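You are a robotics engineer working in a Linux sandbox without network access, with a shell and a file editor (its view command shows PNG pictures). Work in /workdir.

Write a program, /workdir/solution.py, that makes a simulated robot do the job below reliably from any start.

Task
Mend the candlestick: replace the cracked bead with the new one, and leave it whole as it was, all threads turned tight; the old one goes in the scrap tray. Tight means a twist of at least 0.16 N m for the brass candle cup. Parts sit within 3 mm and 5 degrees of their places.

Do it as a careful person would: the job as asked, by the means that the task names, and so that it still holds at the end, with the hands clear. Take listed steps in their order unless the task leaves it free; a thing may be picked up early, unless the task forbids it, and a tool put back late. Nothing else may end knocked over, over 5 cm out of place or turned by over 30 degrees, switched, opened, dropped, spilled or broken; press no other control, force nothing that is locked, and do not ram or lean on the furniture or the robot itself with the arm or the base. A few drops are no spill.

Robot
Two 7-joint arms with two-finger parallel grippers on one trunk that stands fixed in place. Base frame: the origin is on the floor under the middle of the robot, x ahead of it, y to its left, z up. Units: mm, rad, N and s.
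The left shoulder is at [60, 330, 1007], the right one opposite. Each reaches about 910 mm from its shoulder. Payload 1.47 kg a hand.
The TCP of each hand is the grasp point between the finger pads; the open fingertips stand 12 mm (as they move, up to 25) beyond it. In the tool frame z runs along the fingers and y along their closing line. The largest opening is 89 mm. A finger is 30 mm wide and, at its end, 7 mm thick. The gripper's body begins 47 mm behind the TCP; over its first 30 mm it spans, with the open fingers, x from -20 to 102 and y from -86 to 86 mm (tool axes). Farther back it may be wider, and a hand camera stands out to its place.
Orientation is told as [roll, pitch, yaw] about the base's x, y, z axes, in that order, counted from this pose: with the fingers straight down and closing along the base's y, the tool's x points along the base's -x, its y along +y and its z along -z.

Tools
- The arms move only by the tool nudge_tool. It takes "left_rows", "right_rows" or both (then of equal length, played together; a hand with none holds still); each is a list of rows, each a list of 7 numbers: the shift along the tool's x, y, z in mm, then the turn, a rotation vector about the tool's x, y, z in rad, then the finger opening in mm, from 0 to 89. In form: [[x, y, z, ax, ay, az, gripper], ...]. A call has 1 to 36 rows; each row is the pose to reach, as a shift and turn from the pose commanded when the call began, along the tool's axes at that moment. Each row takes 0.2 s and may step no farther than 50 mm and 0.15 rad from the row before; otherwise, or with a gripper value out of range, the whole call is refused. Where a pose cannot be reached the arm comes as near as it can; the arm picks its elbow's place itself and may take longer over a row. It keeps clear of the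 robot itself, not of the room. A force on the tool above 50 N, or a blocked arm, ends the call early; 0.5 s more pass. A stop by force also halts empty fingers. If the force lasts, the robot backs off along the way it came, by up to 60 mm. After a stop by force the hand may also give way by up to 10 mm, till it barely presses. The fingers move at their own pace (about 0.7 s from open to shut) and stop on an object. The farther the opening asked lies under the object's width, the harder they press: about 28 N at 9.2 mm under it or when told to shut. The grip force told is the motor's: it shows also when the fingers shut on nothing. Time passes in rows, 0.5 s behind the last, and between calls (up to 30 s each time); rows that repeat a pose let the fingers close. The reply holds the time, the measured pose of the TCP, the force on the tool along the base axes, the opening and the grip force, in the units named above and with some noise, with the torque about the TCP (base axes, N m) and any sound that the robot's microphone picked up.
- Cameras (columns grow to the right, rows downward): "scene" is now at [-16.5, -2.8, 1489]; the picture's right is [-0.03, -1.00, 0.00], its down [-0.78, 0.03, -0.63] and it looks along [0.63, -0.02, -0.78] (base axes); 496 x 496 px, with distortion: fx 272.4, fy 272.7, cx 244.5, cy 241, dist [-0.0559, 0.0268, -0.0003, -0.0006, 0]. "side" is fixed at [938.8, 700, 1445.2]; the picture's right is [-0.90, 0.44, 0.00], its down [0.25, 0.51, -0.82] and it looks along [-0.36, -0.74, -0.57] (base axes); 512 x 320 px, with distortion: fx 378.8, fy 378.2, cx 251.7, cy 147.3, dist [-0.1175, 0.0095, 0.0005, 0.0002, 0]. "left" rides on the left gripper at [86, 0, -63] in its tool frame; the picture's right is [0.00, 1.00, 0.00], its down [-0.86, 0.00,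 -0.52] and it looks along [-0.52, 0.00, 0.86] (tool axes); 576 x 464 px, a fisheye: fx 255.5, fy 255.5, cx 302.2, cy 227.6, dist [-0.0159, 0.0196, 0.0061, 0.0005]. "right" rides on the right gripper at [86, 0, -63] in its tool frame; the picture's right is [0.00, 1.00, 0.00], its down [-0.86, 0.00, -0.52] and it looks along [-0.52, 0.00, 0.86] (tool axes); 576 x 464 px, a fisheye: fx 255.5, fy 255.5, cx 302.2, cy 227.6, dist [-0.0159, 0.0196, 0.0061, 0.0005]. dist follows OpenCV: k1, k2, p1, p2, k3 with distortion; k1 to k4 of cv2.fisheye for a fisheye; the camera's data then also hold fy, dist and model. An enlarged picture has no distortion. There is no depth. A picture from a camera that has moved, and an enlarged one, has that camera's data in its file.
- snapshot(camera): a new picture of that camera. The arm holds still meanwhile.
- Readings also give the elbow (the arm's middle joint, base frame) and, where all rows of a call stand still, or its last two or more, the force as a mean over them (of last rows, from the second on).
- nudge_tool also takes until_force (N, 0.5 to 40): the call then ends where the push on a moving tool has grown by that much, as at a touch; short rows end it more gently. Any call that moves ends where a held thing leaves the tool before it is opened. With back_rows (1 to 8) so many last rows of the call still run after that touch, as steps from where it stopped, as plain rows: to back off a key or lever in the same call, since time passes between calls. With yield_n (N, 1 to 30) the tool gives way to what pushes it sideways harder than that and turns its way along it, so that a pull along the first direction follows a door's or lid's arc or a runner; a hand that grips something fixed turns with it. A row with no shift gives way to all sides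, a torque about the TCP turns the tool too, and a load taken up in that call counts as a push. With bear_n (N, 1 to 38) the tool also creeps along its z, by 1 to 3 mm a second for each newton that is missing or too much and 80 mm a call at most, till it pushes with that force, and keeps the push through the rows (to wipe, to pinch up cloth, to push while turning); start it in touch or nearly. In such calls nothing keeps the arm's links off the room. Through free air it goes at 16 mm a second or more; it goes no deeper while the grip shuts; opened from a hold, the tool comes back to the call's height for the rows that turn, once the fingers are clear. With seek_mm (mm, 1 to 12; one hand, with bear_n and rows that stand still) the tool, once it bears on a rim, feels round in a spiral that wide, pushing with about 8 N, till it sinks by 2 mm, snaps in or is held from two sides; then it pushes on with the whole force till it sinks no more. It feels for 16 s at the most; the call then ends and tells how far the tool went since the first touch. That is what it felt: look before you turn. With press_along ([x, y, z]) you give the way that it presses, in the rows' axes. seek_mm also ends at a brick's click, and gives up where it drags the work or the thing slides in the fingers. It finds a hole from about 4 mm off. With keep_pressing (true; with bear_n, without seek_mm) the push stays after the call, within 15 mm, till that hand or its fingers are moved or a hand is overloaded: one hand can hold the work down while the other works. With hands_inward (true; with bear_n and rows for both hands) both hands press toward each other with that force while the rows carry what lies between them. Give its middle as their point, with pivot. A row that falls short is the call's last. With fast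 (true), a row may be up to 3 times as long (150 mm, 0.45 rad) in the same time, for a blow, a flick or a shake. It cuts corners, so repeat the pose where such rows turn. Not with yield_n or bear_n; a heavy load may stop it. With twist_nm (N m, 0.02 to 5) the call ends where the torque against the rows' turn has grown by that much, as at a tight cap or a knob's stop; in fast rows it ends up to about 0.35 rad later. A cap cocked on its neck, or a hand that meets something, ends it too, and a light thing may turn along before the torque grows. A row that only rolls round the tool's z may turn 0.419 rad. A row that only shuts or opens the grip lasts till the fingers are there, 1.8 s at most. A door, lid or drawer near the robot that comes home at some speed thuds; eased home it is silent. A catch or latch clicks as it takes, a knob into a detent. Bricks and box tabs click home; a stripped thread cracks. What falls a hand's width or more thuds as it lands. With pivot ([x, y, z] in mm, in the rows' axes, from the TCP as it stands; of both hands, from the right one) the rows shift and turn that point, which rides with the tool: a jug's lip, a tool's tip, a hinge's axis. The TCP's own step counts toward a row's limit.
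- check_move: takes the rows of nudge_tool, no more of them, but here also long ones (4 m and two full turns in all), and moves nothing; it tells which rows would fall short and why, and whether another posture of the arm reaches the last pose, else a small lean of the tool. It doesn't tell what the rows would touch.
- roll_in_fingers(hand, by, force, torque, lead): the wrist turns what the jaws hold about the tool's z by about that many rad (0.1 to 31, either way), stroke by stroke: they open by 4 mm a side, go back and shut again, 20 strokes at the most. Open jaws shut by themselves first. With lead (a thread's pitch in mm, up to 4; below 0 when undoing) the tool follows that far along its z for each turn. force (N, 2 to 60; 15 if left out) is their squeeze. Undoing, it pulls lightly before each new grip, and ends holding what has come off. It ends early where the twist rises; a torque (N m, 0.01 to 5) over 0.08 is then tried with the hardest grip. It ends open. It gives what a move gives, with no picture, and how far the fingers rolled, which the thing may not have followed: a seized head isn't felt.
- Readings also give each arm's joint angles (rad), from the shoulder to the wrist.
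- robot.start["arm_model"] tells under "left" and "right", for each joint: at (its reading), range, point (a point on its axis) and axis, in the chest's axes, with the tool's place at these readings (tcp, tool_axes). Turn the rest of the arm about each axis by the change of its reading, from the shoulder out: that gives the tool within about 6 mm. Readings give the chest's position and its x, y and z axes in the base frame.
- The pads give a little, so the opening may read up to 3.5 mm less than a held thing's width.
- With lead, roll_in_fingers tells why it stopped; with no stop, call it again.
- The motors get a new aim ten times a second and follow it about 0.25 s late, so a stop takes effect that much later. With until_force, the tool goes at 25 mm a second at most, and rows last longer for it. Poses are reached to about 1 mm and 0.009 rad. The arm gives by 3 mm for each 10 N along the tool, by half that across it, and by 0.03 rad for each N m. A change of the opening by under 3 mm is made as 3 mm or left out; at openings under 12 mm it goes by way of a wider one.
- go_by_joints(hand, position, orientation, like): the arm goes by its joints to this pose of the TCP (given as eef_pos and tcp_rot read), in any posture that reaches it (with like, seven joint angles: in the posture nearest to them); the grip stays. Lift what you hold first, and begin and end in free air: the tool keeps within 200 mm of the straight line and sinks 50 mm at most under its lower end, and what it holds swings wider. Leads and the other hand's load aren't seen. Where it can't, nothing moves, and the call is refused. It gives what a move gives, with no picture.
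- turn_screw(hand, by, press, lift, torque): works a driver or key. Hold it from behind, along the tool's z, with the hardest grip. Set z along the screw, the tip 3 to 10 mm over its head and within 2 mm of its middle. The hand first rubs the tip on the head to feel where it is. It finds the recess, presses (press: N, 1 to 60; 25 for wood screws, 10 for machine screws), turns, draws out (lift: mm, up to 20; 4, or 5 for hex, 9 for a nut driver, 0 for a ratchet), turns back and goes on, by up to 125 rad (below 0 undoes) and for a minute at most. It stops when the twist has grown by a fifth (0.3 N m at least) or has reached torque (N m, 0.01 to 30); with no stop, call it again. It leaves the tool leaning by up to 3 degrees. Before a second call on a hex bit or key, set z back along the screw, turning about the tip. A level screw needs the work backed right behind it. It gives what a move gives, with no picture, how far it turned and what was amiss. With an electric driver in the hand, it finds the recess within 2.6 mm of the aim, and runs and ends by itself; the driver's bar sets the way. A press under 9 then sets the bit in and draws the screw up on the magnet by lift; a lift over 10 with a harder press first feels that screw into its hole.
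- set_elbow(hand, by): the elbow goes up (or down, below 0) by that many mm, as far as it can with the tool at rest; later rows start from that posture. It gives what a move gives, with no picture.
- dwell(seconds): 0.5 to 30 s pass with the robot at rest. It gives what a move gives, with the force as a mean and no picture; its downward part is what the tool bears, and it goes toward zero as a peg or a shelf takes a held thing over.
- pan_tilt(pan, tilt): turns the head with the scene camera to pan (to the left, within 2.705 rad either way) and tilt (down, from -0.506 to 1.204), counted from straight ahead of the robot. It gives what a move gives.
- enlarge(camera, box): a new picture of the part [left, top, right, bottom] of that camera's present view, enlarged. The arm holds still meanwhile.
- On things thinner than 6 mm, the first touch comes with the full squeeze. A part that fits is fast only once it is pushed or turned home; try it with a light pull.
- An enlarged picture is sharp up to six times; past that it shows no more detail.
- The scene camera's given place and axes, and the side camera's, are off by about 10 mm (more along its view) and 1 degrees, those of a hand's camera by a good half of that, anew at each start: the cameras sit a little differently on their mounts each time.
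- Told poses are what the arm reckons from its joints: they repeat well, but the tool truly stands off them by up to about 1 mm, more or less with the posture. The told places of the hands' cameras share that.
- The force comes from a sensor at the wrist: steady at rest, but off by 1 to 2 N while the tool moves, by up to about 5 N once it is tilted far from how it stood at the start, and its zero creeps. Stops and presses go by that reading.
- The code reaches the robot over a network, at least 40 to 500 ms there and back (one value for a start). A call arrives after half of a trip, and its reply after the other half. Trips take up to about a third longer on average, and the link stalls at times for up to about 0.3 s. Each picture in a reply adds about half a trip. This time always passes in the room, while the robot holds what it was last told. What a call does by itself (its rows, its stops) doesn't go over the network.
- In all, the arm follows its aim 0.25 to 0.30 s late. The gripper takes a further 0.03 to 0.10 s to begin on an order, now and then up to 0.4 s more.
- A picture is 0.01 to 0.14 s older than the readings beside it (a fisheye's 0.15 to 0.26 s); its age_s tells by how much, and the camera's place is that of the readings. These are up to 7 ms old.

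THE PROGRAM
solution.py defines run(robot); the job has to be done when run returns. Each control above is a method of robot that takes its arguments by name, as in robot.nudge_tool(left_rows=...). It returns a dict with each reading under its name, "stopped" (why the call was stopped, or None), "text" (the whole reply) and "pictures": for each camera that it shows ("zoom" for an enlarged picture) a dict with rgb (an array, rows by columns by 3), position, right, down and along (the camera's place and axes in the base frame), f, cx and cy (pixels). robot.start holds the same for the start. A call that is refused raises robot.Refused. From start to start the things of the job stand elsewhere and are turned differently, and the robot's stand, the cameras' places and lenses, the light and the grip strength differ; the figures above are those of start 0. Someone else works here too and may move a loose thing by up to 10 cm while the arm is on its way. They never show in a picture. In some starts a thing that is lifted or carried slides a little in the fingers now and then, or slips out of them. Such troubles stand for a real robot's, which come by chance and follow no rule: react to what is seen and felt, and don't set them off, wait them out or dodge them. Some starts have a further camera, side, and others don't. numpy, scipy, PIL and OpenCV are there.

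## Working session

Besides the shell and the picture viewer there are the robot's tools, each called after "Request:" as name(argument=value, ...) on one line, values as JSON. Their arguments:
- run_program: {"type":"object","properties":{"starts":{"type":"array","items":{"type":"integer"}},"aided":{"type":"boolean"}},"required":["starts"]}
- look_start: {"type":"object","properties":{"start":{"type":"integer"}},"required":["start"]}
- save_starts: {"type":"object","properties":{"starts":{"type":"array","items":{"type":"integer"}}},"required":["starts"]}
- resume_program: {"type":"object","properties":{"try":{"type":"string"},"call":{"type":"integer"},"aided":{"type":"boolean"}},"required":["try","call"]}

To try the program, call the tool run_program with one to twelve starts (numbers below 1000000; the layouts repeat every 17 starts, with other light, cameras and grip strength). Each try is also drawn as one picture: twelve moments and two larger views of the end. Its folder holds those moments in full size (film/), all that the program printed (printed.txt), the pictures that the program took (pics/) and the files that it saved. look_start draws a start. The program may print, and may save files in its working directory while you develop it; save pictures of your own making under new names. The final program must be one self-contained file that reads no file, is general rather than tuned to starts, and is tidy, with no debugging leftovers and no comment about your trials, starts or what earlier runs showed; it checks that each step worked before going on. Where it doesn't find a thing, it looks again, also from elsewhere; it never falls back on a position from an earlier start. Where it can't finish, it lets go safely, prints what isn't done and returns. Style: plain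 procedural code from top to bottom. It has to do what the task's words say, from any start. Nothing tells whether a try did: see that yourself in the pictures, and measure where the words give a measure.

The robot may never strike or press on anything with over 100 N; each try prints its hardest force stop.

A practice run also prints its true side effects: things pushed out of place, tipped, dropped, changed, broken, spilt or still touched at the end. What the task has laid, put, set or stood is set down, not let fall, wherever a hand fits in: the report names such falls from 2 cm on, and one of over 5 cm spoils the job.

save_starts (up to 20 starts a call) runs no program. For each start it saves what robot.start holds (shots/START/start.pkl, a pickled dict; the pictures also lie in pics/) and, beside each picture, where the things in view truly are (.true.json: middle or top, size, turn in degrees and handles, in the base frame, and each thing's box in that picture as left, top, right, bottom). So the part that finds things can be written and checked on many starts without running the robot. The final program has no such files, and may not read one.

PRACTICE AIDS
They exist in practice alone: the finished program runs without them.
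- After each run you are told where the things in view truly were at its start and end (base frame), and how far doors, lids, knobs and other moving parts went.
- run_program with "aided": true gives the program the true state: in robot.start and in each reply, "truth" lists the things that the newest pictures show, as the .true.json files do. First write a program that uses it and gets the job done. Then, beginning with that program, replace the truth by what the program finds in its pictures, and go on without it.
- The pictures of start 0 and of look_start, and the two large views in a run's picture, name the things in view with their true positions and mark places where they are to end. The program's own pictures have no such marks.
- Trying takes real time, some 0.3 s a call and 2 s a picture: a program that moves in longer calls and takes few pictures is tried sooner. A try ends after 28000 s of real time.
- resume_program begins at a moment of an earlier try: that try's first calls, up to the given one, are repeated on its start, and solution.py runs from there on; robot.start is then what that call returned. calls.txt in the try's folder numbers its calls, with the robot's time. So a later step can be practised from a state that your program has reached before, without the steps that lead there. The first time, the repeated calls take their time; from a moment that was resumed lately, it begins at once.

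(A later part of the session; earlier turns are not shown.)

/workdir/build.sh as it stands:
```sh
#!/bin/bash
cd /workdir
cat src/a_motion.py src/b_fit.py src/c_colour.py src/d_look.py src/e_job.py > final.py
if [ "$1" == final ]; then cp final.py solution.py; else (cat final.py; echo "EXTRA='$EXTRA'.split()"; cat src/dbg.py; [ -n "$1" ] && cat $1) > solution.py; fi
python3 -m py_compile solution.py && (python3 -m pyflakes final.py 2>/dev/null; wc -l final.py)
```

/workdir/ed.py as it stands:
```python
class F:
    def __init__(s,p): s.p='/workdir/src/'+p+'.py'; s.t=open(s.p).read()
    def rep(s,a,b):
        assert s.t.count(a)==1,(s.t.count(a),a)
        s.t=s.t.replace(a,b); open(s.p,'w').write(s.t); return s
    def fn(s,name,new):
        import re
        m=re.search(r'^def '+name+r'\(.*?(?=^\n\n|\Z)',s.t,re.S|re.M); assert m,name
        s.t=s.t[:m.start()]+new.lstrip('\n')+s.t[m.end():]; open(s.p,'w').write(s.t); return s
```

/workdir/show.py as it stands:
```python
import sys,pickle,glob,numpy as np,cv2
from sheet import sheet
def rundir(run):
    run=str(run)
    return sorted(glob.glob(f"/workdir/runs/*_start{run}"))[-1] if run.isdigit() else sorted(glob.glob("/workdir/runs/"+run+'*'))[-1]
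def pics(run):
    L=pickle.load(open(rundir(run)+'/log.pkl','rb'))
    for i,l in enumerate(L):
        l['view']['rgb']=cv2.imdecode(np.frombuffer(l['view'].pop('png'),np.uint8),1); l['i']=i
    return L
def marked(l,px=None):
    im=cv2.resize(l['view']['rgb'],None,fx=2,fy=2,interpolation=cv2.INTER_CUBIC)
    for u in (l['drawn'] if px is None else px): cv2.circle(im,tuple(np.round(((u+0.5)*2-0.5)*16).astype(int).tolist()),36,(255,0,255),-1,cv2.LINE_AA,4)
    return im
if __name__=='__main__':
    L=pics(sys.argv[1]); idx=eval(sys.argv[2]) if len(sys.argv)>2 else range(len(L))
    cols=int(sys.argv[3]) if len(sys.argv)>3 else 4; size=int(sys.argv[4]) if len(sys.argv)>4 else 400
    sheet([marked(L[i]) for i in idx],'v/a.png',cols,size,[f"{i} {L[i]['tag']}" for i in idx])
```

```bash
cd /workdir; cat src/e_job.py
```

```text
# ---------------------------------------------------------------- parts on the table

def jaws_for(name):
    return max(PARTS[name]["width"] + 17, PARTS[name]["height"] + 12)


def leaning(name, up, taken):
    """The lean to set a part down with: one from which it tips upright, else that with which it was taken.

    Up is the part's axis in the tool's frame. Returns the lean and the part's axis then.
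    """
    upright = np.arctan2(up[0], -up[2])
    if "bead" in name:
        upright = (upright + 1) % np.pi - 1
    most, tips_back = (1.3, 1.4) if name == "drip pan" else (LEANS[1], 0.25)
    lean = np.clip(upright, LEANS[0], most)
    if np.hypot(upright - lean, up[1]) > tips_back:
        lean = taken
    return lean, axes_of(make_pose(np.zeros(3), 0, lean)) @ up


def load_leaning():
    return leaning(held["name"], held["axes"][:, 2], held["lean"])


def load_is_upright():
    up = held["axes"][:, 2]
    return abs(up[0]) < 0.2 and abs(up[1]) < 0.1 and (up[2] < 0 or "bead" in held["name"])


def carrying(middle, heading):
    """The pose that holds the part with its middle at that place, as nearly upright as the hand can lean."""
    pose = make_pose(middle, heading, load_leaning()[0], heading)
    return shifted(pose, -axes_of(pose) @ held["middle"])


def headings(hand, place):
    return outward(hand, place) + np.linspace(-2.1, 2.1, 15)


def merit(hand, pose, width, but=()):
    """How good a pose is to work in; below zero it is too tight or too far."""
    gap = min(clearance(hand, way, width, but) for way in (pose, drawn_back(pose, 45)))
    return min(gap - 4, 30, 10 * (spare_reach(hand, pose) + 2))


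def best_pose(hand, poses, width, but=()):
    """The pose with the most room, and the least turn from the hand's present heading; and its merit."""
    merits = np.array([merit(hand, pose, width, but) for pose in poses])
    turns = np.abs(np.array(poses)[:, 3] - pose_now(hand)[3])
    best = np.argmax(merits - 3 * turns)
    return poses[best], merits[best]


def grasp_pose(name, heading, lean):
    """The pose that has a part well between the pads, with the fingers off the table now and when it is set down.

    Also returns how far from upright the part will be then.
    """
    part, up = PARTS[name], lies[name][:, 2]
    pose = make_pose(places[name] + half_height(name, up) * UP, heading, lean, heading)
    last_lean, last_up = leaning(name, axes_of(pose).T @ up, lean)
    points = grid((12, 0, 4), 1) + [0, 0, part["hold"] + 4]
    aside, ahead = points[:, 0], 25 - part["width"] ** 2 / 720 - points[:, 2]
    scores = np.minimum(ahead, 15 - abs(aside)) - 0.05 * abs(aside)
    for angle, axis, weight in ((lean, up, 5), (last_lean, last_up, 0.7)):
        below = ahead * np.cos(angle) + (aside + 15 * np.sign(angle)) * np.sin(angle)
        scores -= weight * np.maximum(below + 2.5 - half_height(name, axis), 0)
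    tilt = np.arctan2(np.hypot(*last_up[:2]), abs(last_up[2]) if "bead" in name else last_up[2])
    return shifted(pose, -axes_of(pose) @ points[np.argmax(scores)]), tilt


def before_grasp(hand, pose):
    return within_reach(hand, shifted(drawn_back(pose, 45), 15 * UP))


def grasp_headings(hand, name):
    """Any heading will do for an upright part; one that lies is taken across its axis, or end to end."""
    place, up = places[name], lies[name][:, 2]
    if abs(up[2]) > 0.97 or name == "drip pan":
        return headings(hand, place)
    turns = np.arange(16) / 8 if "bead" in name else np.arange(4) / 2
    offsets = wrap(bearing(up) + np.pi * turns - outward(hand, place))
    return outward(hand, place) + offsets[abs(offsets) < 2.5]


def plan_grasp(robot, name, failed):
    """The hand and pose for a part on the table: one that can right it, with room, little lean, and the worker first.

    It keeps away from the headings that have failed.
    """
    plans = []
    for hand in HANDS:
        for heading in grasp_headings(hand, name):
            cost = 0.3 * abs(heading - pose_now(hand)[3]) + sum(25 * np.cos(heading - each) ** 8 for each in failed)
            for lean in np.linspace(*LEANS, 17).round(1):
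                pose, tilt = grasp_pose(name, heading, lean)
                good = merit(hand, pose, jaws_for(name), [name])
                score = min(good, 12) + 0.1 * good - 30 * (good < 0) - 6 * abs(lean) - 4 * (lean != 0)
                plans.append((score - 20 * tilt - 15 * (tilt > 0.25) + 3 * (hand == world["worker"]) - cost, hand, pose))
    low_things = [*PARTS, "scrap tray"]
    for _, hand, pose in sorted(plans, key=lambda plan: -plan[0])[:200]:
        if merit(hand, pose, jaws_for(name), low_things) > -4:
            rest(robot, other(hand))
            way = [overhead(hand, pose)] if is_resting(hand) else []
            if can_reach(robot, hand, [*way, before_grasp(hand, pose), pose]):
                return hand, pose
    raise Trouble(f"no hand can get at the {name}")


def grip(robot, hand, name, middle, axes):
    """Shuts the fingers on a part and notes how it sits in them. Tells whether they have it."""
    width = set_width(robot, hand, SHUT)
    position, frame = tool(hand)
    sizes = [PARTS[name]["width"], PARTS[name]["height" if abs(frame[:, 1] @ axes[:, 2]) > 0.35 else "width"]]
    if not min(sizes) - 3.5 < width < max(sizes) + 3.5:
        set_width(robot, hand, jaws_for(name))
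        return False
    held.update(name=name, hand=hand, width=width, lean=np.arcsin(frame[2, 0]),
                middle=frame.T @ (middle - position) * [1, 0, 1], axes=frame.T @ axes)
    return True


def release(robot, width=None):
    hand, name = held["hand"], held["name"]
    held.clear()
    set_width(robot, hand, width or jaws_for(name))


def lower(robot, hand, depth, force):
    """Lowers the hand slowly, at most by that depth, until it touches. Tells whether it has."""
    return move(robot, hand, [shifted(pose_now(hand), -depth * UP)], SHUT, step=2, until_force=force) is not None


def pick_up(robot, name):
    """Takes a part from the table, after a last look at it."""
    lies.setdefault(name, np.eye(3))
    failed = []
    hand, pose = plan_grasp(robot, name, failed)
    for _ in range(10):
        looked = hand, pose
        reach_out(robot, hand, before_grasp(hand, pose))
        seen = calibrate(robot, hand) and see_part(robot, hand, name)
        if not seen:
            failed.append(pose[3])
            if len(failed) > 4:
                break
            if len(failed) == 2:
                del places[name]
            locate(robot, name)
        hand, pose = plan_grasp(robot, name, failed)
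        change = pose - looked[1]
        if not seen or hand != looked[0] or np.linalg.norm(change[:3]) > 12 or np.linalg.norm(change[3:]) > 0.35:
            continue
        move(robot, hand, [drawn_back(pose, 35)], jaws_for(name), step=10)
        blocked = move(robot, hand, [pose], jaws_for(name), step=4, rest=1, until_force=5)
        if not blocked and grip(robot, hand, name, places[name] + half_height(name, lies[name][:, 2]) * UP, lies[name]):
            del places[name], lies[name]
            move(robot, hand, [shifted(pose, 35 * UP)], SHUT, step=10)
            return
        failed.append(pose[3])
        move(robot, hand, [drawn_back(pose, 45)], jaws_for(name), step=10)
    raise Trouble(f"the {name} could not be picked up")


def choose_spot(robot):
    """A free place on the table for the part in the hand, and the pose that sets it there."""
    hand, name, cells = held["hand"], held["name"], world["cells"]
    rise = half_height(name, load_leaning()[1])
    things = columns()
    gap = np.min(apart(cells[:, None], things[:, :3]) - things[:, 3], 1) - PARTS[name]["radius"]
    room = world["room"] - PARTS[name]["radius"]
    far = np.maximum(apart(cells, SHOULDER[world["worker"]]) - 660, 0)
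    scores = np.minimum(room, 40) + 0.7 * np.minimum(gap, 50) - 0.08 * apart(cells, places["candlestick"]) - far
    scores[(room < 10) | (gap < 25) | (far > 35)] = -np.inf
    while scores.max() > -np.inf:
        place = np.r_[cells[np.argmax(scores), :2], world["table"]]
        poses = [carrying(place + rise * UP, heading) for heading in headings(hand, place)]
        for _ in range(3):
            pose, good = best_pose(hand, poses, jaws_for(name))
            if good > 4 and can_reach(robot, hand, [within_reach(hand, drawn_back(pose, 70)), pose]):
                return place, pose
            poses = [each for each in poses if abs(each[3] - pose[3]) > 0.5]
        scores[apart(cells, place) < 20] = -np.inf
    raise Trouble(f"there is no free place for the {name}")


def lay_down(robot):
    """Sets the part in the hand on a free place of the table, upright if the hand can lean that far."""
    hand, name = held["hand"], held["name"]
    for _ in range(6):
        place, pose = choose_spot(robot)
        travel(robot, hand, within_reach(hand, drawn_back(pose, 70)))
        view = shoot(robot, hand, around(place, 45, 0))
        if sample(pale(view), project(view, place + circles([(8, 0), (PARTS[name]["radius"] + 6, 0)]))).mean() > 0.6:
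            blocked = move(robot, hand, [shifted(pose, 30 * UP), shifted(pose, 12 * UP)], SHUT, step=5, until_force=5)
            if not blocked and lower(robot, hand, 22, 2.5):
                release(robot)
                places[name] = place
                move(robot, hand, [before_grasp(hand, pose)], jaws_for(name), step=10, rest=2)
                if not see_part(robot, hand, name):
                    locate(robot, name)
                return
            move(robot, hand, [shifted(pose, 55 * UP)], SHUT, step=10)
        world["room"] = np.minimum(world["room"], apart(world["cells"], place))
    raise Trouble(f"the {name} could not be set down")


def fetch(robot, name):
    """Gets a part upright into the worker's upright hand; one that lies, or stands too far, is first stood nearer."""
    for _ in range(7):
        pick_up(robot, name)
        if held["hand"] == world["worker"] and load_is_upright():
            return
        lay_down(robot)
    raise Trouble(f"the {name} could not be taken upright")


def lay_in_scrap(robot):
    """Sets the part in the hand down in the middle of the scrap tray."""
    hand, name = held["hand"], held["name"]
    for _ in range(6):
        tray = places["scrap tray"]
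        middle = tray + (4 + PARTS[name]["height"] / 2) * UP
        for lean in (0, 0.15, 0.3, 0.45):
            poses = [make_pose(middle, heading, lean, outward(hand, tray)) for heading in headings(hand, tray)]
            pose, good = best_pose(hand, [shifted(p, -axes_of(p) @ held["middle"]) for p in poses], jaws_for(name), ["scrap tray"])
            if good > 0:
                break
        travel(robot, hand, within_reach(hand, shifted(pose, 110 * UP)))
        place = spot(shoot(robot, hand), "scrap tray", tray, 140)
        if place is None:
            locate(robot, "scrap tray")
            continue
        places["scrap tray"] = place
        if apart(place, tray) > 12:
            continue
        pose = shifted(pose, place - tray)
        move(robot, hand, [shifted(pose, 45 * UP)], SHUT, step=15)
        if not move(robot, hand, [shifted(pose, 12 * UP)], SHUT, step=4, until_force=4) and lower(robot, hand, 20, 2.5):
            release(robot, PARTS[name]["width"] + 10)
            places[name] = place
            move(robot, hand, [shifted(pose, 70 * UP)], PARTS[name]["width"] + 10, step=10, rest=2)
            if spot(shoot(robot, hand, around(place, 70, 30)), name, place, 26) is None:
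                raise Lost(f"the {name} is not in the scrap tray")
            return
        move(robot, hand, [shifted(pose, 60 * UP)], SHUT, step=10)
    raise Trouble(f"the {name} could not be put in the scrap tray")


# ---------------------------------------------------------------- parts on the rod

def over_rod(heading):
    """The pose from which the worker's camera sees the rod's tip past the load, or past the empty fingers."""
    if held:
        return carrying(places["candlestick"] + (ROD_HEIGHT + 26 + PARTS[held["name"]]["height"] / 2) * UP, heading)
    return make_pose(places["candlestick"] + 232 * UP, heading)


def see_stick(robot, offset=None):
    """Takes the worker over the candlestick, wherever that now stands, and measures its place.

    The offset is the hand's heading from straight outward; without it the hand turns as little as it can.
    """
    hand = world["worker"]
    if offset is None:
        offset = np.clip(pose_now(hand)[3] - outward(hand, places["candlestick"]), -2.1, 2.1)
    for _ in range(6):
        stick = places["candlestick"]
        reach_out(robot, hand, within_reach(hand, over_rod(outward(hand, stick) + offset)))
        view = shoot(robot, hand, np.vstack([stick_points(), load_points(hand)]) if held else stick_points())
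        if fit_stick([view], 9, 0, 0.4):
            if apart(places["candlestick"], stick) < 6:
                return view
            continue
        place = spot(shoot(robot, hand), "candlestick", stick, 140)
        if place is None:
            locate(robot, "candlestick")
        elif apart(place, stick) > 8:
            places["candlestick"] = place
        else:
            offset -= 0.9 * np.sign(offset + 1e-3)
    raise Trouble("the candlestick does not look as it should")


def leave_rod(robot, name):
    hand = world["worker"]
    move(robot, hand, [over_rod(pose_now(hand)[3])], jaws_for(name), step=10)


def grip_on_rod(robot, name, offset=None):
    """Grips the topmost part of the candlestick."""
    hand, part = world["worker"], PARTS[name]
    for _ in range(3):
        see_stick(robot, offset)
        middle = places["candlestick"] + part["seat"] * UP
        pose = make_pose(middle + part["hold"] * UP, pose_now(hand)[3])
        move(robot, hand, [shifted(pose, (part["height"] / 2 + 12) * UP)], jaws_for(name), step=10)
        if not move(robot, hand, [shifted(pose, 3 * UP)], jaws_for(name), step=4, until_force=4):
            settle(robot, hand, pose, jaws_for(name), 0.6)
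            if grip(robot, hand, name, middle, np.eye(3)):
                return
        leave_rod(robot, name)
    raise Trouble(f"the {name} could not be gripped")


def lift_off_rod(robot):
    """Slides the part in the hand off the rod, and checks by its weight that nothing has come along."""
    hand, name = held["hand"], held["name"]
    start = pose_now(hand)
    rise = places["candlestick"][2] + ROD_HEIGHT + 26 + PARTS[name]["height"] / 2 - hold_in_view(hand)[0][2]
    move(robot, hand, [shifted(start, rise * UP)], SHUT, step=4, rest=3)
    if now[hand + "_force"][2] < -5:
        move(robot, hand, [start], SHUT, step=4)
        raise Trouble(f"the {name} sticks on the rod")
    if name in stack:
        stack.remove(name)


def put_on_rod(robot, insist):
    """Guides the part in the hand down the rod until it rests. Tells whether it has gone on."""
    hand, name = held["hand"], held["name"]
    part = PARTS[name]
    entry = 4 if name == "candle cup" else 9
    for miss in ([0, 0], [0, 0], [1.5, 0], [-1.5, 0], [0, 1.2], [0, -1.2], [3, 0], [-3, 0]):
        if not examine_load(see_stick(robot)) and any(miss) and not insist:
            break
        heading = pose_now(hand)[3]
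        aim = places["candlestick"] + miss[0] * level(heading) + miss[1] * level(heading + np.pi / 2)
        mouth = aim + (ROD_HEIGHT + part["height"] / 2) * UP
        settle(robot, hand, carrying(mouth + 5 * UP, heading), SHUT, 0.35)
        lower(robot, hand, 5 + entry + 3, 6)
        if hold_in_view(hand)[0][2] < mouth[2] - entry:
            if name != "candle cup":
                move(robot, hand, [carrying(aim + (part["seat"] + 4) * UP, heading)], SHUT, step=4, until_force=6)
                lower(robot, hand, 8, 3)
            if hold_in_view(hand)[0][2] < aim[2] + part["seat"] + (7 if name == "candle cup" else 4):
                stack.append(name)
                return True
        lift_off_rod(robot)
    return False


def bring_to_rod(robot, name):
    """Gets a part from the table onto the rod; one that will not go on is set down and taken anew."""
    if name not in lies:
        locate(robot, name)
    for attempt in range(3):
        fetch(robot, name)
        if put_on_rod(robot, attempt > 0):
            return
        lay_down(robot)
    raise Trouble(f"the {name} does not go on the rod")


# ---------------------------------------------------------------- the candle cup's thread

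def hold_foot(robot):
    """The free hand presses the foot down with its shut fingertips, so that it cannot turn with the cup."""
    hand, stick = other(world["worker"]), places["candlestick"]
    ahead = outward(hand, stick)
    poses = []
    for toward in ahead + np.array([0, 0.25, -0.25, 0.5, -0.5]):
        for side in (1, -1):
            poses.append(drawn_back(make_pose(stick + 12 * UP - 33 * level(toward), toward + side * np.pi / 2, 0.7, toward), 25))
    pose = max(poses, key=lambda pose: merit(hand, pose, 0, ["candlestick"]) - 5 * abs(wrap(bearing(axes_of(pose)[:, 2]) - ahead)))
    near = shifted(drawn_back(pose, 130), 15 * UP)
    travel(robot, hand, overhead(hand, near), SHUT)
    travel(robot, hand, near, SHUT)
    world["steadied"], idle = True, np.array(now[hand + "_force"])
    blocked = move(robot, hand, [shifted(pose, 14 * UP)], SHUT, step=8, until_force=5)
    if blocked or not lower(robot, hand, 22, 5):
        raise Trouble("the foot could not be held")
    axes, shift = tool(hand)[1], np.zeros(3)
    for _ in range(5):
        nudge(robot, hand, [[*axes.T @ shift, 0, 0, 0, SHUT]] * 8, bear_n=15, keep_pressing=True, press_along=(axes.T @ -UP).tolist())
        sideways = (now[hand + "_force"] - idle) * [1, 1, 0]
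        if np.linalg.norm(sideways) < 2.5:
            break
        shift = unit(sideways) * np.clip(np.linalg.norm(sideways) / 5, 1, 1.6)


def free_foot(robot):
    if world["steadied"]:
        hand = other(world["worker"])
        pose = shifted(pose_now(hand), 18 * UP)
        move(robot, hand, [pose, drawn_back(pose, 130)], SHUT, step=15)
        world["steadied"] = False
        rest(robot, hand)


def roll(robot, angle, count):
    """Turns the gripped cup clockwise by that angle in so many rows, following its thread."""
    angles = np.linspace(0, angle, count + 1)[1:]
    nudge(robot, held["hand"], [[0, 0, each * PITCH / (2 * np.pi), 0, 0, each, SHUT] for each in angles])


def regrip_cup(robot, offset):
    """Takes a new grip on the cup, with the hand's heading that far from straight outward."""
    hand, name, stick = world["worker"], "candle cup", places["candlestick"]
    pose = make_pose(tool(hand)[0], outward(hand, stick) + offset)
    pose[2] = min(pose[2], stick[2] + PARTS[name]["seat"] + PARTS[name]["hold"] + 4)
    held.clear()
    set_width(robot, hand, jaws_for(name))
    settle(robot, hand, pose, jaws_for(name), 0.7)
    if not grip(robot, hand, name, pose[:3] - PARTS[name]["hold"] * UP, np.eye(3)):
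        raise Lost("the candle cup is no longer between the fingers")


def undo_thread(robot):
    """Turns the cup back, stroke by stroke, until a light pull lifts it."""
    hand = world["worker"]
    for stroke in range(14):
        if stroke:
            regrip_cup(robot, -2.1)
        roll(robot, -4.1, 28)
        pose = pose_now(hand)
        stopped = move(robot, hand, [shifted(pose, 4.8 * UP)], SHUT, step=0.8, rest=1, until_force=4)
        if tool(hand)[0][2] > pose[2] + 2.5:
            return
        if not stopped:
            nudge(robot, hand, [[0, 0, 4.8, 0, 0, 0, SHUT]])
    raise Trouble("the candle cup does not come off its thread")


def run_down(robot):
    """Turns the cup lightly until the twist rises. Returns how far the fingers have rolled."""
    held.clear()
    rolled = 0.0
    for _ in range(4):
        reply = note(robot.roll_in_fingers(hand=world["worker"], by=31, force=15, lead=PITCH, torque=0.06))
        rolled += float(reply["fingers rolled"])
        if "rose" in reply["text"]:
            return rolled
    raise Trouble("the candle cup does not run down its thread")


def tighten(robot):
    """Turns the cup on by small steps until the wrist feels the twist."""
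    hand = world["worker"]
    idle = now[hand + "_wrist_torque"][2]
    for _ in range(3):
        regrip_cup(robot, 0.8)
        for _ in range(25):
            roll(robot, 0.06, 4)
            if now[hand + "_wrist_torque"][2] - max(idle, 0) > TWIST:
                return
    raise Trouble("the candle cup does not get tight")


# ---------------------------------------------------------------- the job

def survey(robot):
    """Finds the things, and measures the candlestick, the table's height and the worker's camera."""
    for hand in HANDS:
        unfold(robot, hand)
    view = overview(robot, 0.0)
    for name in ("candlestick", "scrap tray", "new bead"):
        for place in best_places(view, name, table_cells(), 1):
            places[name] = place
    first = dict(places)
    for _ in range(3):
        locate(robot, "candlestick")
        hand = world["worker"] = nearer_hand(places["candlestick"])
        views = []
        for offset in (1.6, 0, -1.6):
            reach_out(robot, hand, within_reach(hand, over_rod(outward(hand, places["candlestick"]) + offset)))
            calibrate(robot, hand)
            views.append(shoot(robot, hand, stick_points()))
        if "fingers" in cameras[hand] and fit_stick(views, 15, 6, 0.2):
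            break
    else:
        raise Trouble("the candlestick could not be measured")
    for _ in range(3):
        fit_mount(hand, [cameras[hand]["fingers"], *views], 0, 0.3)
        views = [mounted(each) for each in views]
        fit_stick(views, 0, 1, 0.2)
    world["table"] = places["candlestick"][2]
    shift = places["candlestick"] - first.get("candlestick", places["candlestick"])
    shift[:2] *= np.linalg.norm(shift) < 45
    cameras["scene"]["shift"] = shift
    places.update({name: place + shift for name, place in first.items() if name != "candlestick"})
    map_table(dict(view, position=view["position"] + shift))


def take(robot, name):
    """Gets a part off the rod, or off the table if it has fallen there."""
    if name not in stack:
        pick_up(robot, name)
        return
    if name == "candle cup":
        grip_on_rod(robot, name, -2.1)
        hold_foot(robot)
        undo_thread(robot)
        free_foot(robot)
    else:
        grip_on_rod(robot, name)
    lift_off_rod(robot)


def set_aside(robot, name):
    take(robot, name)
    lay_down(robot)


def scrap(robot, name):
    locate(robot, "scrap tray")
    take(robot, name)
    lay_in_scrap(robot)


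def put_on(robot, name):
    if name not in stack:
        bring_to_rod(robot, name)
        release(robot)
        leave_rod(robot, name)
    height = height_on_rod(see_stick(robot), name)
    if height is None:
        places[name] = places["candlestick"]
        raise Lost(f"the {name} is not on the rod")


def screw_on(robot, name):
    if name in stack:
        grip_on_rod(robot, name)
    else:
        bring_to_rod(robot, name)
    hold_foot(robot)
    run_down(robot)
    tighten(robot)
    release(robot)
    leave_rod(robot, name)
    free_foot(robot)
    height = height_on_rod(see_stick(robot), name)
    if height is None or height > 3:
        raise Trouble(f"the {name} is not down on its seat")


def recover(robot, name):
    """Finds a lost part: on the rod, or else on the table."""
    free_foot(robot)
    if name in stack:
        stack.remove(name)
    where = places.pop(name, places["candlestick"])
    for hand in HANDS:
        if not is_resting(hand):
            travel(robot, hand, overhead(hand, pose_now(hand)), now[hand + "_width"])
    if height_on_rod(see_stick(robot), name) is not None:
        stack.append(name)
    else:
        places[name] = where
        lies.pop(name, None)
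        locate(robot, name)


def carry_out(robot, step, name):
    for _ in range(5):
        try:
            return step(robot, name)
        except Lost as loss:
            print(f"Looking again: {loss}.")
            recover(robot, name)
    raise Trouble(f"the {name} keeps getting lost")


def let_go(robot):
    """Leaves a held part on the table or on the rod, and takes both hands clear."""
    free_foot(robot)
    if held and held["name"] not in stack:
        try:
            lay_down(robot)
        except Trouble as trouble:
            print(f"Letting go on the spot: {trouble}.")
    if held:
        lower(robot, held["hand"], tool(held["hand"])[0][2] - world["table"], 3)
        release(robot)
    rest(robot, *HANDS)


def run(robot):
    note(robot.start)
    world.update(table=USUAL_TABLE_HEIGHT, steadied=False)
    stack[:] = ["cracked bead", "red bead", "drip pan", "candle cup"]
    for camera, picture in robot.start["pictures"].items():
        cameras[camera] = dict(whole=picture, gain=white_balance(picture["rgb"]), mount=(LENS_PLACE, LENS_AXES), shift=np.zeros(3))
    steps = [(set_aside, "candle cup"), (set_aside, "drip pan"), (set_aside, "red bead"), (scrap, "cracked bead"),
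             (put_on, "new bead"), (put_on, "red bead"), (put_on, "drip pan"), (screw_on, "candle cup")]
    try:
        survey(robot)
        while steps:
            carry_out(robot, *steps[0])
            steps.pop(0)
        print("The candlestick is mended.")
    except (Trouble, robot.Refused) as trouble:
        print(f"Stopped: {trouble}. Not done:", "; ".join(f"{step.__name__.replace('_', ' ')} the {name}" for step, name in steps))
    try:
        let_go(robot)
    except (Trouble, robot.Refused) as trouble:
        print(f"The hands may not be clear: {trouble}.")
```

```bash
cd /workdir; cat drops.py; cat src/dbg.py; python3 - <<'E'
from ed import F
F('a_motion').rep("([(11.3, -7.5)], \"sole\"), ([(4.4, -7.5)], \"sole\")]","([(12.0, -7.5)], \"sole\"), ([(4.7, -7.5)], \"sole\")]")
E
grep -n sole src/a_motion.py; ./build.sh drops.py; ls runs | tail -20
```

```text
# ---------------------------------------------------------------- practice only: let go in mid-carry
_nudge=nudge; DROPPED={}; RNG=[]
def nudge(robot,hand,rows,**o):
    if not RNG: RNG.append(np.random.default_rng(int(abs(robot.start['left_eef_pos'][0])*10+robot.start['pictures']['scene']['rgb'].sum()%1000)))
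    rng=RNG[0]
    if held.get('hand')==hand and len(rows)>=5 and not o and CHAIN and CHAIN[-1] in('lay_down','see_stick','lay_in_scrap') and 'let_go' not in CHAIN:
        key=held['name'],'put_on_rod' in CHAIN
        if key not in DROPPED:
            DROPPED[key]=1
            if rng.random()<0.45:
                k=int(rng.integers(2,len(rows)-1)); rows=np.array(rows[:k+2],float); rows[k:,6]=PARTS[held['name']]['width']+14
                dbg('! DROP',key,k); print('drop',key[0])
                robot.nudge_tool(**{hand+'_rows':rows.tolist()}); rows=[[0,0,0,0,0,0,0]]
    return _nudge(robot,hand,rows,**o)


# ---------------------------------------------------------------- practice only
import pickle, time, traceback, copy
np.set_printoptions(suppress=True,linewidth=200,precision=2)
LOG=[]; TRUE={}; N=[0]; CHAIN=[]
OUT=open('log.txt','w')
def dbg(*a): print(*a,file=OUT,flush=True)
def state():
    cams={k:{a:(b if a not in('whole','fingers') else {x:y for x,y in b.items() if x!='rgb'}) for a,b in v.items()} for k,v in cameras.items()}
    return copy.deepcopy(dict(now=now,world={k:v for k,v in world.items() if k not in('cells','room')},places=places,lies=lies,stack=stack,held=held,cameras=cams))
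class Spy:
    def __init__(s,robot):
        s.r=robot; s.start=robot.start; s.Refused=robot.Refused
        for t in robot.start.get('truth',[]) or []: TRUE[t['name']]=t
    def __getattr__(s,name):
        f=getattr(s.r,name)
        def g(**kw):
            try: r=f(**kw)
            except s.Refused as e:
                dbg('  REFUSED',name,e); raise
            if name=='check_move':
                dbg('     check',r['text'][:230]); return r
            N[0]+=1
            for t in r.get('truth',[]) or []:
                if 'centre' in t or 'centre' not in TRUE.get(t['name'],{}): TRUE[t['name']]=t
            s.truth=r.get('truth')
            if name not in('enlarge','snapshot'):
                h=kw.get('hand') or ('left' if 'left_rows' in kw else 'right')
                ex=[l for l in r['text'].split('\n') if not l.startswith(('left_','right_','time_s','chest','head pan','left joints','right joints'))]
                o={k:v for k,v in kw.items() if not k.endswith('_rows') and k not in('hand','like','press_along','position','orientation')}
                dbg(f"    #{N[0]} {name[:5]} {h[0]} t{r.get('time_s')}",r.get(h+'_eef_pos'),r.get(h+'_tcp_rot'),'F',r.get(h+'_force'),'T',r.get(h+'_wrist_torque'),'w',r.get(h+'_width'),'g',r.get(h+'_grip_force'),'q',np.round(r.get(h+'_joint angles',[]),1).tolist(),o or '',ex or '')
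            return r
        return g
_shoot=shoot
def shoot(robot,camera,points=None):
    v=_shoot(robot,camera,points); w=dict(v); w['png']=cv2.imencode('.jpg',w.pop('rgb'),[cv2.IMWRITE_JPEG_QUALITY,97])[1].tobytes()
    v['index']=len(LOG); LOG.append(dict(tag=f"{N[0]} "+'>'.join(CHAIN[-2:]),view=w,state=state(),truth=robot.truth,drawn=[]))
    dbg(f"   pic {v['index']} #{N[0]} {camera}",'>'.join(CHAIN)); return v
_fit=fit_edges
def fit_edges(views,outline,origin,axes,*a,**k):
    o,x,m=_fit(views,outline,origin,axes,*a,**k)
    for v in views:
        if 'index' in v: LOG[v['index']]['drawn']=project(v,outline(v,o,x)[0])
    if not(CHAIN[-1]=='fit_part' and len(a[-1])!=4): dbg('     fit',CHAIN[-1],[v.get('index') for v in views],o,np.degrees(x[:2,2]),round(float(m),2))
    return o,x,m
_best=best_places
def best_places(view,name,cells,count):
    r=_best(view,name,cells,count); dbg('     blob',view.get('index'),name,[p.round().tolist() for p in r],round(float(BS[0]),2)); return r
_bs=blob_scores; BS=[0]
def blob_scores(*a):
    r=_bs(*a); BS[0]=r.max(); return r
def traced(name):
    f=globals()[name]
    def g(*a,**k):
        CHAIN.append(name); loud=name not in QUIET
        if loud: dbg(' '*len(CHAIN)+'>',name,[x for x in a if isinstance(x,str)],f'#{N[0]}')
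        try:
            r=f(*a,**k)
            if name=='examine_load': dbg('     load',held['name'],held['middle'],np.degrees(held['axes'][:2,2]),r)
            if name=='choose_spot': dbg('     spot',r[0],r[1][3:])
            if name=='plan_grasp': dbg('     plan',r)
            if name=='height_on_rod': dbg('     height',a[1],r)
            if name=='see_part': dbg('     part',a[2],r,places[a[2]],lies.get(a[2],np.eye(3))[:,2])
            if name=='run_down': dbg('     rolled',r)
            return r
        except Exception as e:
            dbg(' '*len(CHAIN)+'!',name,repr(e)); raise
        finally: CHAIN.pop()
    g.__name__=name; globals()[name]=g
QUIET='fit_stick fit_part fit_mount examine_load choose_spot plan_grasp see_part see_stick calibrate height_on_rod'.split()
for _n in QUIET+'survey locate pick_up lay_down grip_on_rod lift_off_rod lay_in_scrap put_on_rod hold_foot undo_thread run_down tighten recover let_go'.split()+EXTRA:
    traced(_n)
_run=run
def run(robot):
    try: _run(Spy(robot))
    except Exception: print(traceback.format_exc()[-700:]); dbg(traceback.format_exc())
    pickle.dump(LOG,open('log.pkl','wb'))
46:             ([(12.0, -7.5)], "sole"), ([(4.7, -7.5)], "sole")]
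1385 final.py
026_start2
026_start5
026_start6
026_start7
027_start10
027_start11
027_start12
027_start13
027_start14
027_start15
027_start16
027_start8
028_start35
028_start36
028_start37
028_start38
029_start35
029_start37
029_start38
029_start39
```

Request:
run_program(starts=[38,40,41,42], aided=true)

```text
start 38: the program ran to its end; ended at 898 s after 380 calls; force stops 0; side effects: none; picture: runs/030_start38/film.png
truly, at the start (base frame, mm): candlestick foot middle [459.0, -217.0, 825.0], turned -166.0 degrees; blue glass bead middle [459.0, -217.0, 783.0], turned -166.0 degrees; green glass bead middle [459.0, -217.0, 824.0], turned -166.0 degrees; new bead middle [781.0, -43.0, 759.0], turned -153.0 degrees; red glass bead middle [459.0, -217.0, 882.0], turned -166.0 degrees; brass drip pan middle [459.0, -217.0, 902.0], turned -166.0 degrees; brass candle cup middle [459.0, -217.0, 920.0], turned -166.0 degrees; cracked bead middle [459.0, -217.0, 854.0], turned -166.0 degrees; scrap tray top [555.0, -315.0, 744.0], turned -135.0 degrees
truly, at the end (base frame, mm): candlestick foot middle [459.0, -218.0, 825.0], turned -167.0 degrees; blue glass bead middle [459.0, -218.0, 783.0], turned -167.0 degrees; green glass bead middle [459.0, -218.0, 824.0], turned -167.0 degrees; new bead middle [459.0, -218.0, 854.0], turned -113.0 degrees; red glass bead middle [460.0, -218.0, 882.0], turned -123.0 degrees; brass drip pan middle [460.0, -218.0, 902.0], turned 98.0 degrees; brass candle cup middle [459.0, -218.0, 920.0], turned 26.0 degrees; cracked bead middle [555.0, -322.0, 758.0], turned -170.0 degrees; scrap tray top [555.0, -315.0, 744.0], turned -135.0 degrees
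drop red bead
Looking again: the red bead has slipped out of the fingers.
drop new bead
Looking again: the new bead has slipped out of the fingers.
drop candle cup
Looking again: the candle cup has slipped out of the fingers.
The candlestick is mended.

start 40: the program ran to its end; ended at 545 s after 226 calls; force stops 0; side effects: cs red on the floor; picture: runs/030_start40/film.png
truly, at the start (base frame, mm): candlestick foot middle [512.0, -74.0, 825.0], turned -58.0 degrees; blue glass bead middle [512.0, -74.0, 783.0], turned -58.0 degrees; brass spacer middle [512.0, -74.0, 804.0], turned -58.0 degrees; green glass bead middle [512.0, -74.0, 824.0], turned -58.0 degrees; new bead middle [471.0, 214.0, 759.0], turned -60.0 degrees; red glass bead middle [512.0, -74.0, 882.0], turned -58.0 degrees; brass drip pan middle [512.0, -74.0, 902.0], turned -58.0 degrees; brass candle cup middle [512.0, -74.0, 920.0], turned -58.0 degrees; cracked bead middle [512.0, -74.0, 854.0], turned -58.0 degrees; scrap tray top [565.0, -230.0, 744.0], turned -90.0 degrees; repair tray middle [436.0, 164.0, 746.0], turned -60.0 degrees
truly, at the end (base frame, mm): candlestick foot middle [512.0, -75.0, 825.0], turned -58.0 degrees; blue glass bead middle [512.0, -75.0, 783.0], turned -58.0 degrees; brass spacer middle [512.0, -75.0, 804.0], turned -58.0 degrees; green glass bead middle [512.0, -75.0, 824.0], turned -58.0 degrees; new bead middle [471.0, 214.0, 759.0], turned -60.0 degrees; red glass bead middle [76.0, -1201.0, 16.0], turned 66.0 degrees; brass drip pan middle [552.0, 41.0, 748.0], turned -65.0 degrees; brass candle cup middle [406.0, -40.0, 759.0], turned 144.0 degrees; cracked bead middle [512.0, -75.0, 854.0], turned -58.0 degrees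; scrap tray top [580.0, -231.0, 744.0], turned -95.0 degrees; folded purple t-shirt middle [495.0, 472.0, 771.0], turned -89.0 degrees; folded purple t-shirt middle [486.0, 475.0, 750.0], turned -91.0 degrees
drop drip pan
Looking again: the drip pan has slipped out of the fingers.
drop red bead
Looking again: the red bead has slipped out of the fingers.
Stopped: the red bead is not to be found. Not done: set aside the red bead; scrap the cracked bead; put on the new bead; put on the red bead; put on the drip pan; screw on the candle cup

start 41: the program ran to its end; ended at 736 s after 338 calls; force stops 0; side effects: none; picture: runs/030_start41/film.png
truly, at the start (base frame, mm): candlestick foot middle [476.0, 17.0, 825.0], turned -122.0 degrees; blue glass bead middle [476.0, 17.0, 783.0], turned -122.0 degrees; green glass bead middle [476.0, 17.0, 824.0], turned -122.0 degrees; new bead middle [821.0, 231.0, 759.0], turned -101.0 degrees; red glass bead middle [476.0, 17.0, 882.0], turned -122.0 degrees; brass drip pan middle [476.0, 17.0, 902.0], turned -122.0 degrees; brass candle cup middle [476.0, 17.0, 920.0], turned -122.0 degrees; cracked bead middle [476.0, 17.0, 854.0], turned -122.0 degrees; scrap tray top [655.0, 40.0, 744.0], turned 127.0 degrees
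truly, at the end (base frame, mm): candlestick foot middle [477.0, 18.0, 825.0], turned -122.0 degrees; blue glass bead middle [476.0, 18.0, 783.0], turned -122.0 degrees; brass spacer middle [477.0, 17.0, 804.0], turned -122.0 degrees; green glass bead middle [477.0, 17.0, 824.0], turned -122.0 degrees; new bead middle [476.0, 17.0, 854.0], turned -88.0 degrees; red glass bead middle [477.0, 17.0, 882.0], turned -161.0 degrees; brass drip pan middle [477.0, 17.0, 902.0], turned -86.0 degrees; brass candle cup middle [512.0, -89.0, 759.0], turned 115.0 degrees; cracked bead middle [656.0, 43.0, 758.0], turned -115.0 degrees; scrap tray top [655.0, 40.0, 744.0], turned 127.0 degrees
drop candle cup
Looking again: the candle cup has slipped out of the fingers.
drop drip pan
Looking again: the drip pan has slipped out of the fingers.
drop red bead
Looking again: the red bead has slipped out of the fingers.
Stopped: the right hand has not reached [ 552. -140.  800.]. Not done: screw on the candle cup

start 42: the program ran to its end; ended at 812 s after 330 calls; force stops 0; side effects: none; picture: runs/030_start42/film.png
truly, at the start (base frame, mm): candlestick foot middle [472.0, -220.0, 825.0], turned -114.0 degrees; blue glass bead middle [472.0, -220.0, 783.0], turned -114.0 degrees; green glass bead middle [472.0, -220.0, 824.0], turned -114.0 degrees; new bead middle [849.0, -13.0, 759.0], turned -134.0 degrees; red glass bead middle [472.0, -219.0, 882.0], turned -114.0 degrees; brass drip pan middle [472.0, -219.0, 902.0], turned -114.0 degrees; brass candle cup middle [472.0, -220.0, 920.0], turned -114.0 degrees; cracked bead middle [472.0, -220.0, 854.0], turned -114.0 degrees; scrap tray top [597.0, -57.0, 744.0], turned -31.0 degrees
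truly, at the end (base frame, mm): 
drop drip pan
Looking again: the drip pan has slipped out of the fingers.
drop cracked bead
Looking again: the cracked bead has slipped out of the fingers.
Looking again: the red bead has slipped out of the fingers.
drop red bead
Looking again: the red bead has slipped out of the fingers.
The candlestick is mended.
```

```bash
cd /workdir; cat ev.py | head -40; echo; tail -60 runs/030_start41/log.txt | cut -c1-260
```

```text
import sys,re
from show import rundir
T=open(rundir(sys.argv[1])+'/log.txt').read().split('\n')
D=[i for i,l in enumerate(T) if l.startswith('! DROP') or 'left the tool' in l]
i=D[int(sys.argv[2])] if len(sys.argv)>2 else D[-1]; n=int(sys.argv[3]) if len(sys.argv)>3 else 60
out=[]; best=None; chk=0
for l in T[i:]:
    s=l.strip()
    if s.startswith('#') or s.startswith('fit fit_stick') or s.startswith('fit fit_mount'): continue
    if s.startswith('fit fit_part'):
        m=float(s.split()[-1]); best=(best or [])+[m]; continue
    if s.startswith('check'):
        chk+= 'short' in s; continue
    s=re.sub(r'\s+',' ',s)
    if s.startswith('pic'): s=' '.join(s.split()[:2]+s.split()[3:4])
    if best: s+=' mets %s'%sorted(best)[::-1][:6]; best=None
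    if chk: s+=' (%d short)'%chk; chk=0
    out.append(s[:170])
print('\n'.join(out[:n]))

     fit fit_part [51] [ 575.14 -120.95  750.79] [-20.54  53.44] 0.13
     fit fit_part [51] [ 588.64 -127.57  741.35] [-20.9   53.31] 0.18
     fit fit_part [51] [ 586.16 -126.23  748.65] [-34.52  45.68] 0.35
     fit fit_part [51] [ 579.23 -122.6   753.28] [-34.63  45.61] 0.22
     fit fit_part [51] [ 592.01 -129.52  744.46] [-33.82  46.21] 0.23
     fit fit_part [51] [ 582.38 -115.08  755.07] [-52.29  23.43] 0.89
     fit fit_part [51] [ 576.54 -112.58  758.38] [-52.22  23.55] 0.43
     fit fit_part [51] [ 589.1  -118.33  750.68] [-52.06  23.92] 0.37
     fit fit_part [51] [ 582.36 -115.07  755.1 ] [-52.28  23.43] 0.9
     fit fit_part [51] [ 576.4  -112.18  758.57] [-52.54  22.84] 0.43
     fit fit_part [51] [ 588.7  -118.13  750.83] [-52.11  23.82] 0.37
     fit fit_part [51] [ 590.77 -113.65  747.7 ] [-57.15   3.51] 0.34
     fit fit_part [51] [ 583.88 -110.59  752.39] [-57.19   3.09] 0.26
     fit fit_part [51] [ 597.61 -116.21  743.24] [-57.16   3.6 ] 0.3
     fit fit_part [51] [ 590.21 -107.01  747.59] [-54.75 -16.87] 0.26
     fit fit_part [51] [ 583.21 -104.52  752.34] [-54.7  -17.05] 0.18
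     fit fit_part [51] [ 596.77 -109.33  743.46] [-54.49 -17.7 ] 0.21
     fit fit_part [51] [ 577.64 -105.73  750.28] [-45.77 -34.46] 0.2
     fit fit_part [51] [ 570.06 -102.63  755.72] [-45.48 -34.85] 0.15
     fit fit_part [51] [ 584.52 -108.49  745.36] [-45.61 -34.67] 0.17
     fit fit_part [51] [ 580.73 -108.97  746.91] [-32.73 -46.83] 0.24
     fit fit_part [51] [ 574.   -106.17  752.1 ] [-33.81 -46.1 ] 0.18
     fit fit_part [51] [ 587.59 -111.62  741.93] [-33.28 -46.52] 0.12
     fit fit_part [51] [ 579.92 -108.27  747.17] [-19.67 -53.8 ] 0.27
     fit fit_part [51] [ 572.55 -105.26  752.46] [-18.98 -54.05] 0.06
     fit fit_part [51] [ 586.17 -110.69  742.55] [-19.83 -53.74] 0.19
     fit fit_part [51] [ 581.9  -117.28  759.66] [ 1.4  -2.18] 0.39
     fit fit_part [51] [ 575.57 -114.19  763.61] [ 1.68 -1.59] 0.26
     fit fit_part [51] [ 589.25 -120.66  755.11] [ 1.34 -1.76] 0.14
     part candle cup True [ 582.39 -115.08  740.35] [-0.91  0.41 -0.  ]
     check every row is in reach
     plan ('right', array([ 575.64, -112.05,  772.57,    2.72,   -0.16,   -0.36]))
    #293 nudge r t703.7 [563.6, -106.9, 804.9] [0.003, -0.398, -0.427] F [-0.5, -0.8, -1.2] T [0.07, -0.12, 0.04] w 49.9 g 0.1 q [2.6, -0.8, -2.0, 2.0, -1.4, 1.0, -1.3]  
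    #294 nudge r t706.4 [575.8, -111.7, 772.7] [0.004, -0.398, -0.419] F [-0.4, -0.7, -1.2] T [0.05, -0.11, 0.02] w 49.9 g 0.1 q [2.7, -0.9, -2.0, 2.0, -1.5, 1.0, -1.3] {'until_force': 5} 
    #295 nudge r t707.5 [575.7, -111.3, 772.6] [-0.002, -0.4, -0.417] F [-0.2, -0.6, -1.4] T [0.06, -0.09, 0.04] w 28.5 g 28.0 q [2.7, -0.9, -2.0, 2.0, -1.5, 1.0, -1.3]  
    #296 nudge r t709.1 [575.2, -112.7, 807.3] [-0.002, -0.4, -0.417] F [-0.3, -1.0, -2.1] T [0.09, -0.09, 0.05] w 28.5 g 27.6 q [2.6, -0.8, -2.0, 2.0, -1.4, 1.0, -1.3]  
 > lay_down [] #296
     check every row is in reach
     spot [510.88 -88.31 740.41] [2.59 0.57 0.94]
    #297 nudge r t712.9 [552.5, -139.2, 800.4] [0.0, 1.089, -0.551] F [1.4, -0.6, -0.1] T [-0.01, 0.02, 0.05] w 28.5 g 28.2 q [2.8, -1.5, -1.9, 0.8, -0.4, 1.9, -2.0]  ['the right wrist leant on something, up to 51 N', 'stops so far: 1', 'stopped in row 15 (rig
 ! lay_down Trouble('the right hand has not reached [ 552. -140.  800.]')
 > let_go [] #297
  > lay_down [] #297
     check every row is in reach
     spot [510.88 -88.31 740.41] [2.59 0.57 0.94]
    #298 nudge r t714.6 [552.5, -140.2, 801.2] [0.009, 1.098, -0.543] F [1.5, -0.6, 0.1] T [-0.03, -0.01, 0.04] w 28.5 g 28.7 q [2.8, -1.5, -1.9, 0.8, -0.4, 2.0, -2.1]  ['the right wrist leant on something, up to 5 N', 'stops so far: 1']
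   pic 52 #299 right let_go>lay_down
    #300 nudge r t718.6 [525.9, -97.1, 779.5] [-0.017, 1.1, -0.568] F [1.6, -0.8, 0.3] T [-0.02, -0.02, 0.03] w 28.5 g 27.9 q [2.7, -1.6, -1.9, 1.0, -0.4, 1.8, -2.0] {'until_force': 5} ['stops so far: 1']
    #301 nudge r t720.8 [525.7, -96.8, 769.2] [-0.016, 1.1, -0.566] F [1.4, -0.8, 1.2] T [0.01, 0.02, 0.02] w 28.5 g 27.9 q [2.8, -1.6, -1.9, 1.0, -0.4, 1.8, -2.0] {'until_force': 2.5} ['stops so far: 1', "stopped in row 8 (right hand): the force on the tool c
    #302 nudge r t722.0 [525.7, -96.8, 769.2] [-0.016, 1.1, -0.566] F [1.5, -0.7, 0.9] T [-0.01, 0.0, 0.04] w 49.6 g 0.1 q [2.8, -1.6, -1.9, 1.0, -0.4, 1.8, -2.0]  ['stops so far: 1']
    #303 nudge r t724.1 [552.2, -121.4, 803.5] [0.009, 1.098, -0.543] F [1.8, -0.5, 0.6] T [-0.01, 0.05, 0.07] w 49.6 g 0.1 q [2.8, -1.6, -1.9, 0.8, -0.4, 1.9, -2.0]  ['stops so far: 1']
   pic 53 #304 right let_go>lay_down>see_part
     blob 53 candle cup [[509.0, -85.0, 740.0]] 0.96
     fit fit_part [53] [512.19 -88.94 758.99] [ 0.06 -0.19] 0.95
     fit fit_part [53] [515.01 -91.06 767.22] [-0.26 -0.07] 0.35
     fit fit_part [53] [510.47 -87.32 752.42] [-0.93 -0.25] 0.52
     part candle cup True [512.19 -88.94 739.99] [ 0. -0.  1.]
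    #305 nudge r t727.5 [529.9, -131.0, 1041.1] [0.009, 1.098, -0.543] F [1.8, -0.8, 1.0] T [-0.01, 0.02, 0.04] w 59.5 g 0.1 q [2.7, -1.3, -1.7, 0.8, -0.2, 2.1, -1.7]  ['stops so far: 1']
    #306 nudge r t733.0 [381.7, -370.6, 1107.6] [-0.213, -0.166, -2.772] F [0.8, 0.4, -0.5] T [-0.04, 0.14, 0.04] w 59.5 g 0.1 q [1.0, -0.5, -0.8, 1.9, -0.2, 1.8, -0.2]  ['stops so far: 1']
    #307 nudge r t736.0 [329.9, -450.7, 1129.6] [-0.004, -0.007, 2.742] F [0.4, -0.4, -0.5] T [0.02, 0.09, 0.0] w 59.5 g 0.1 q [0.6, -0.8, -0.6, 2.1, -0.4, 1.7, 0.5]  ['stops so far: 1']
```

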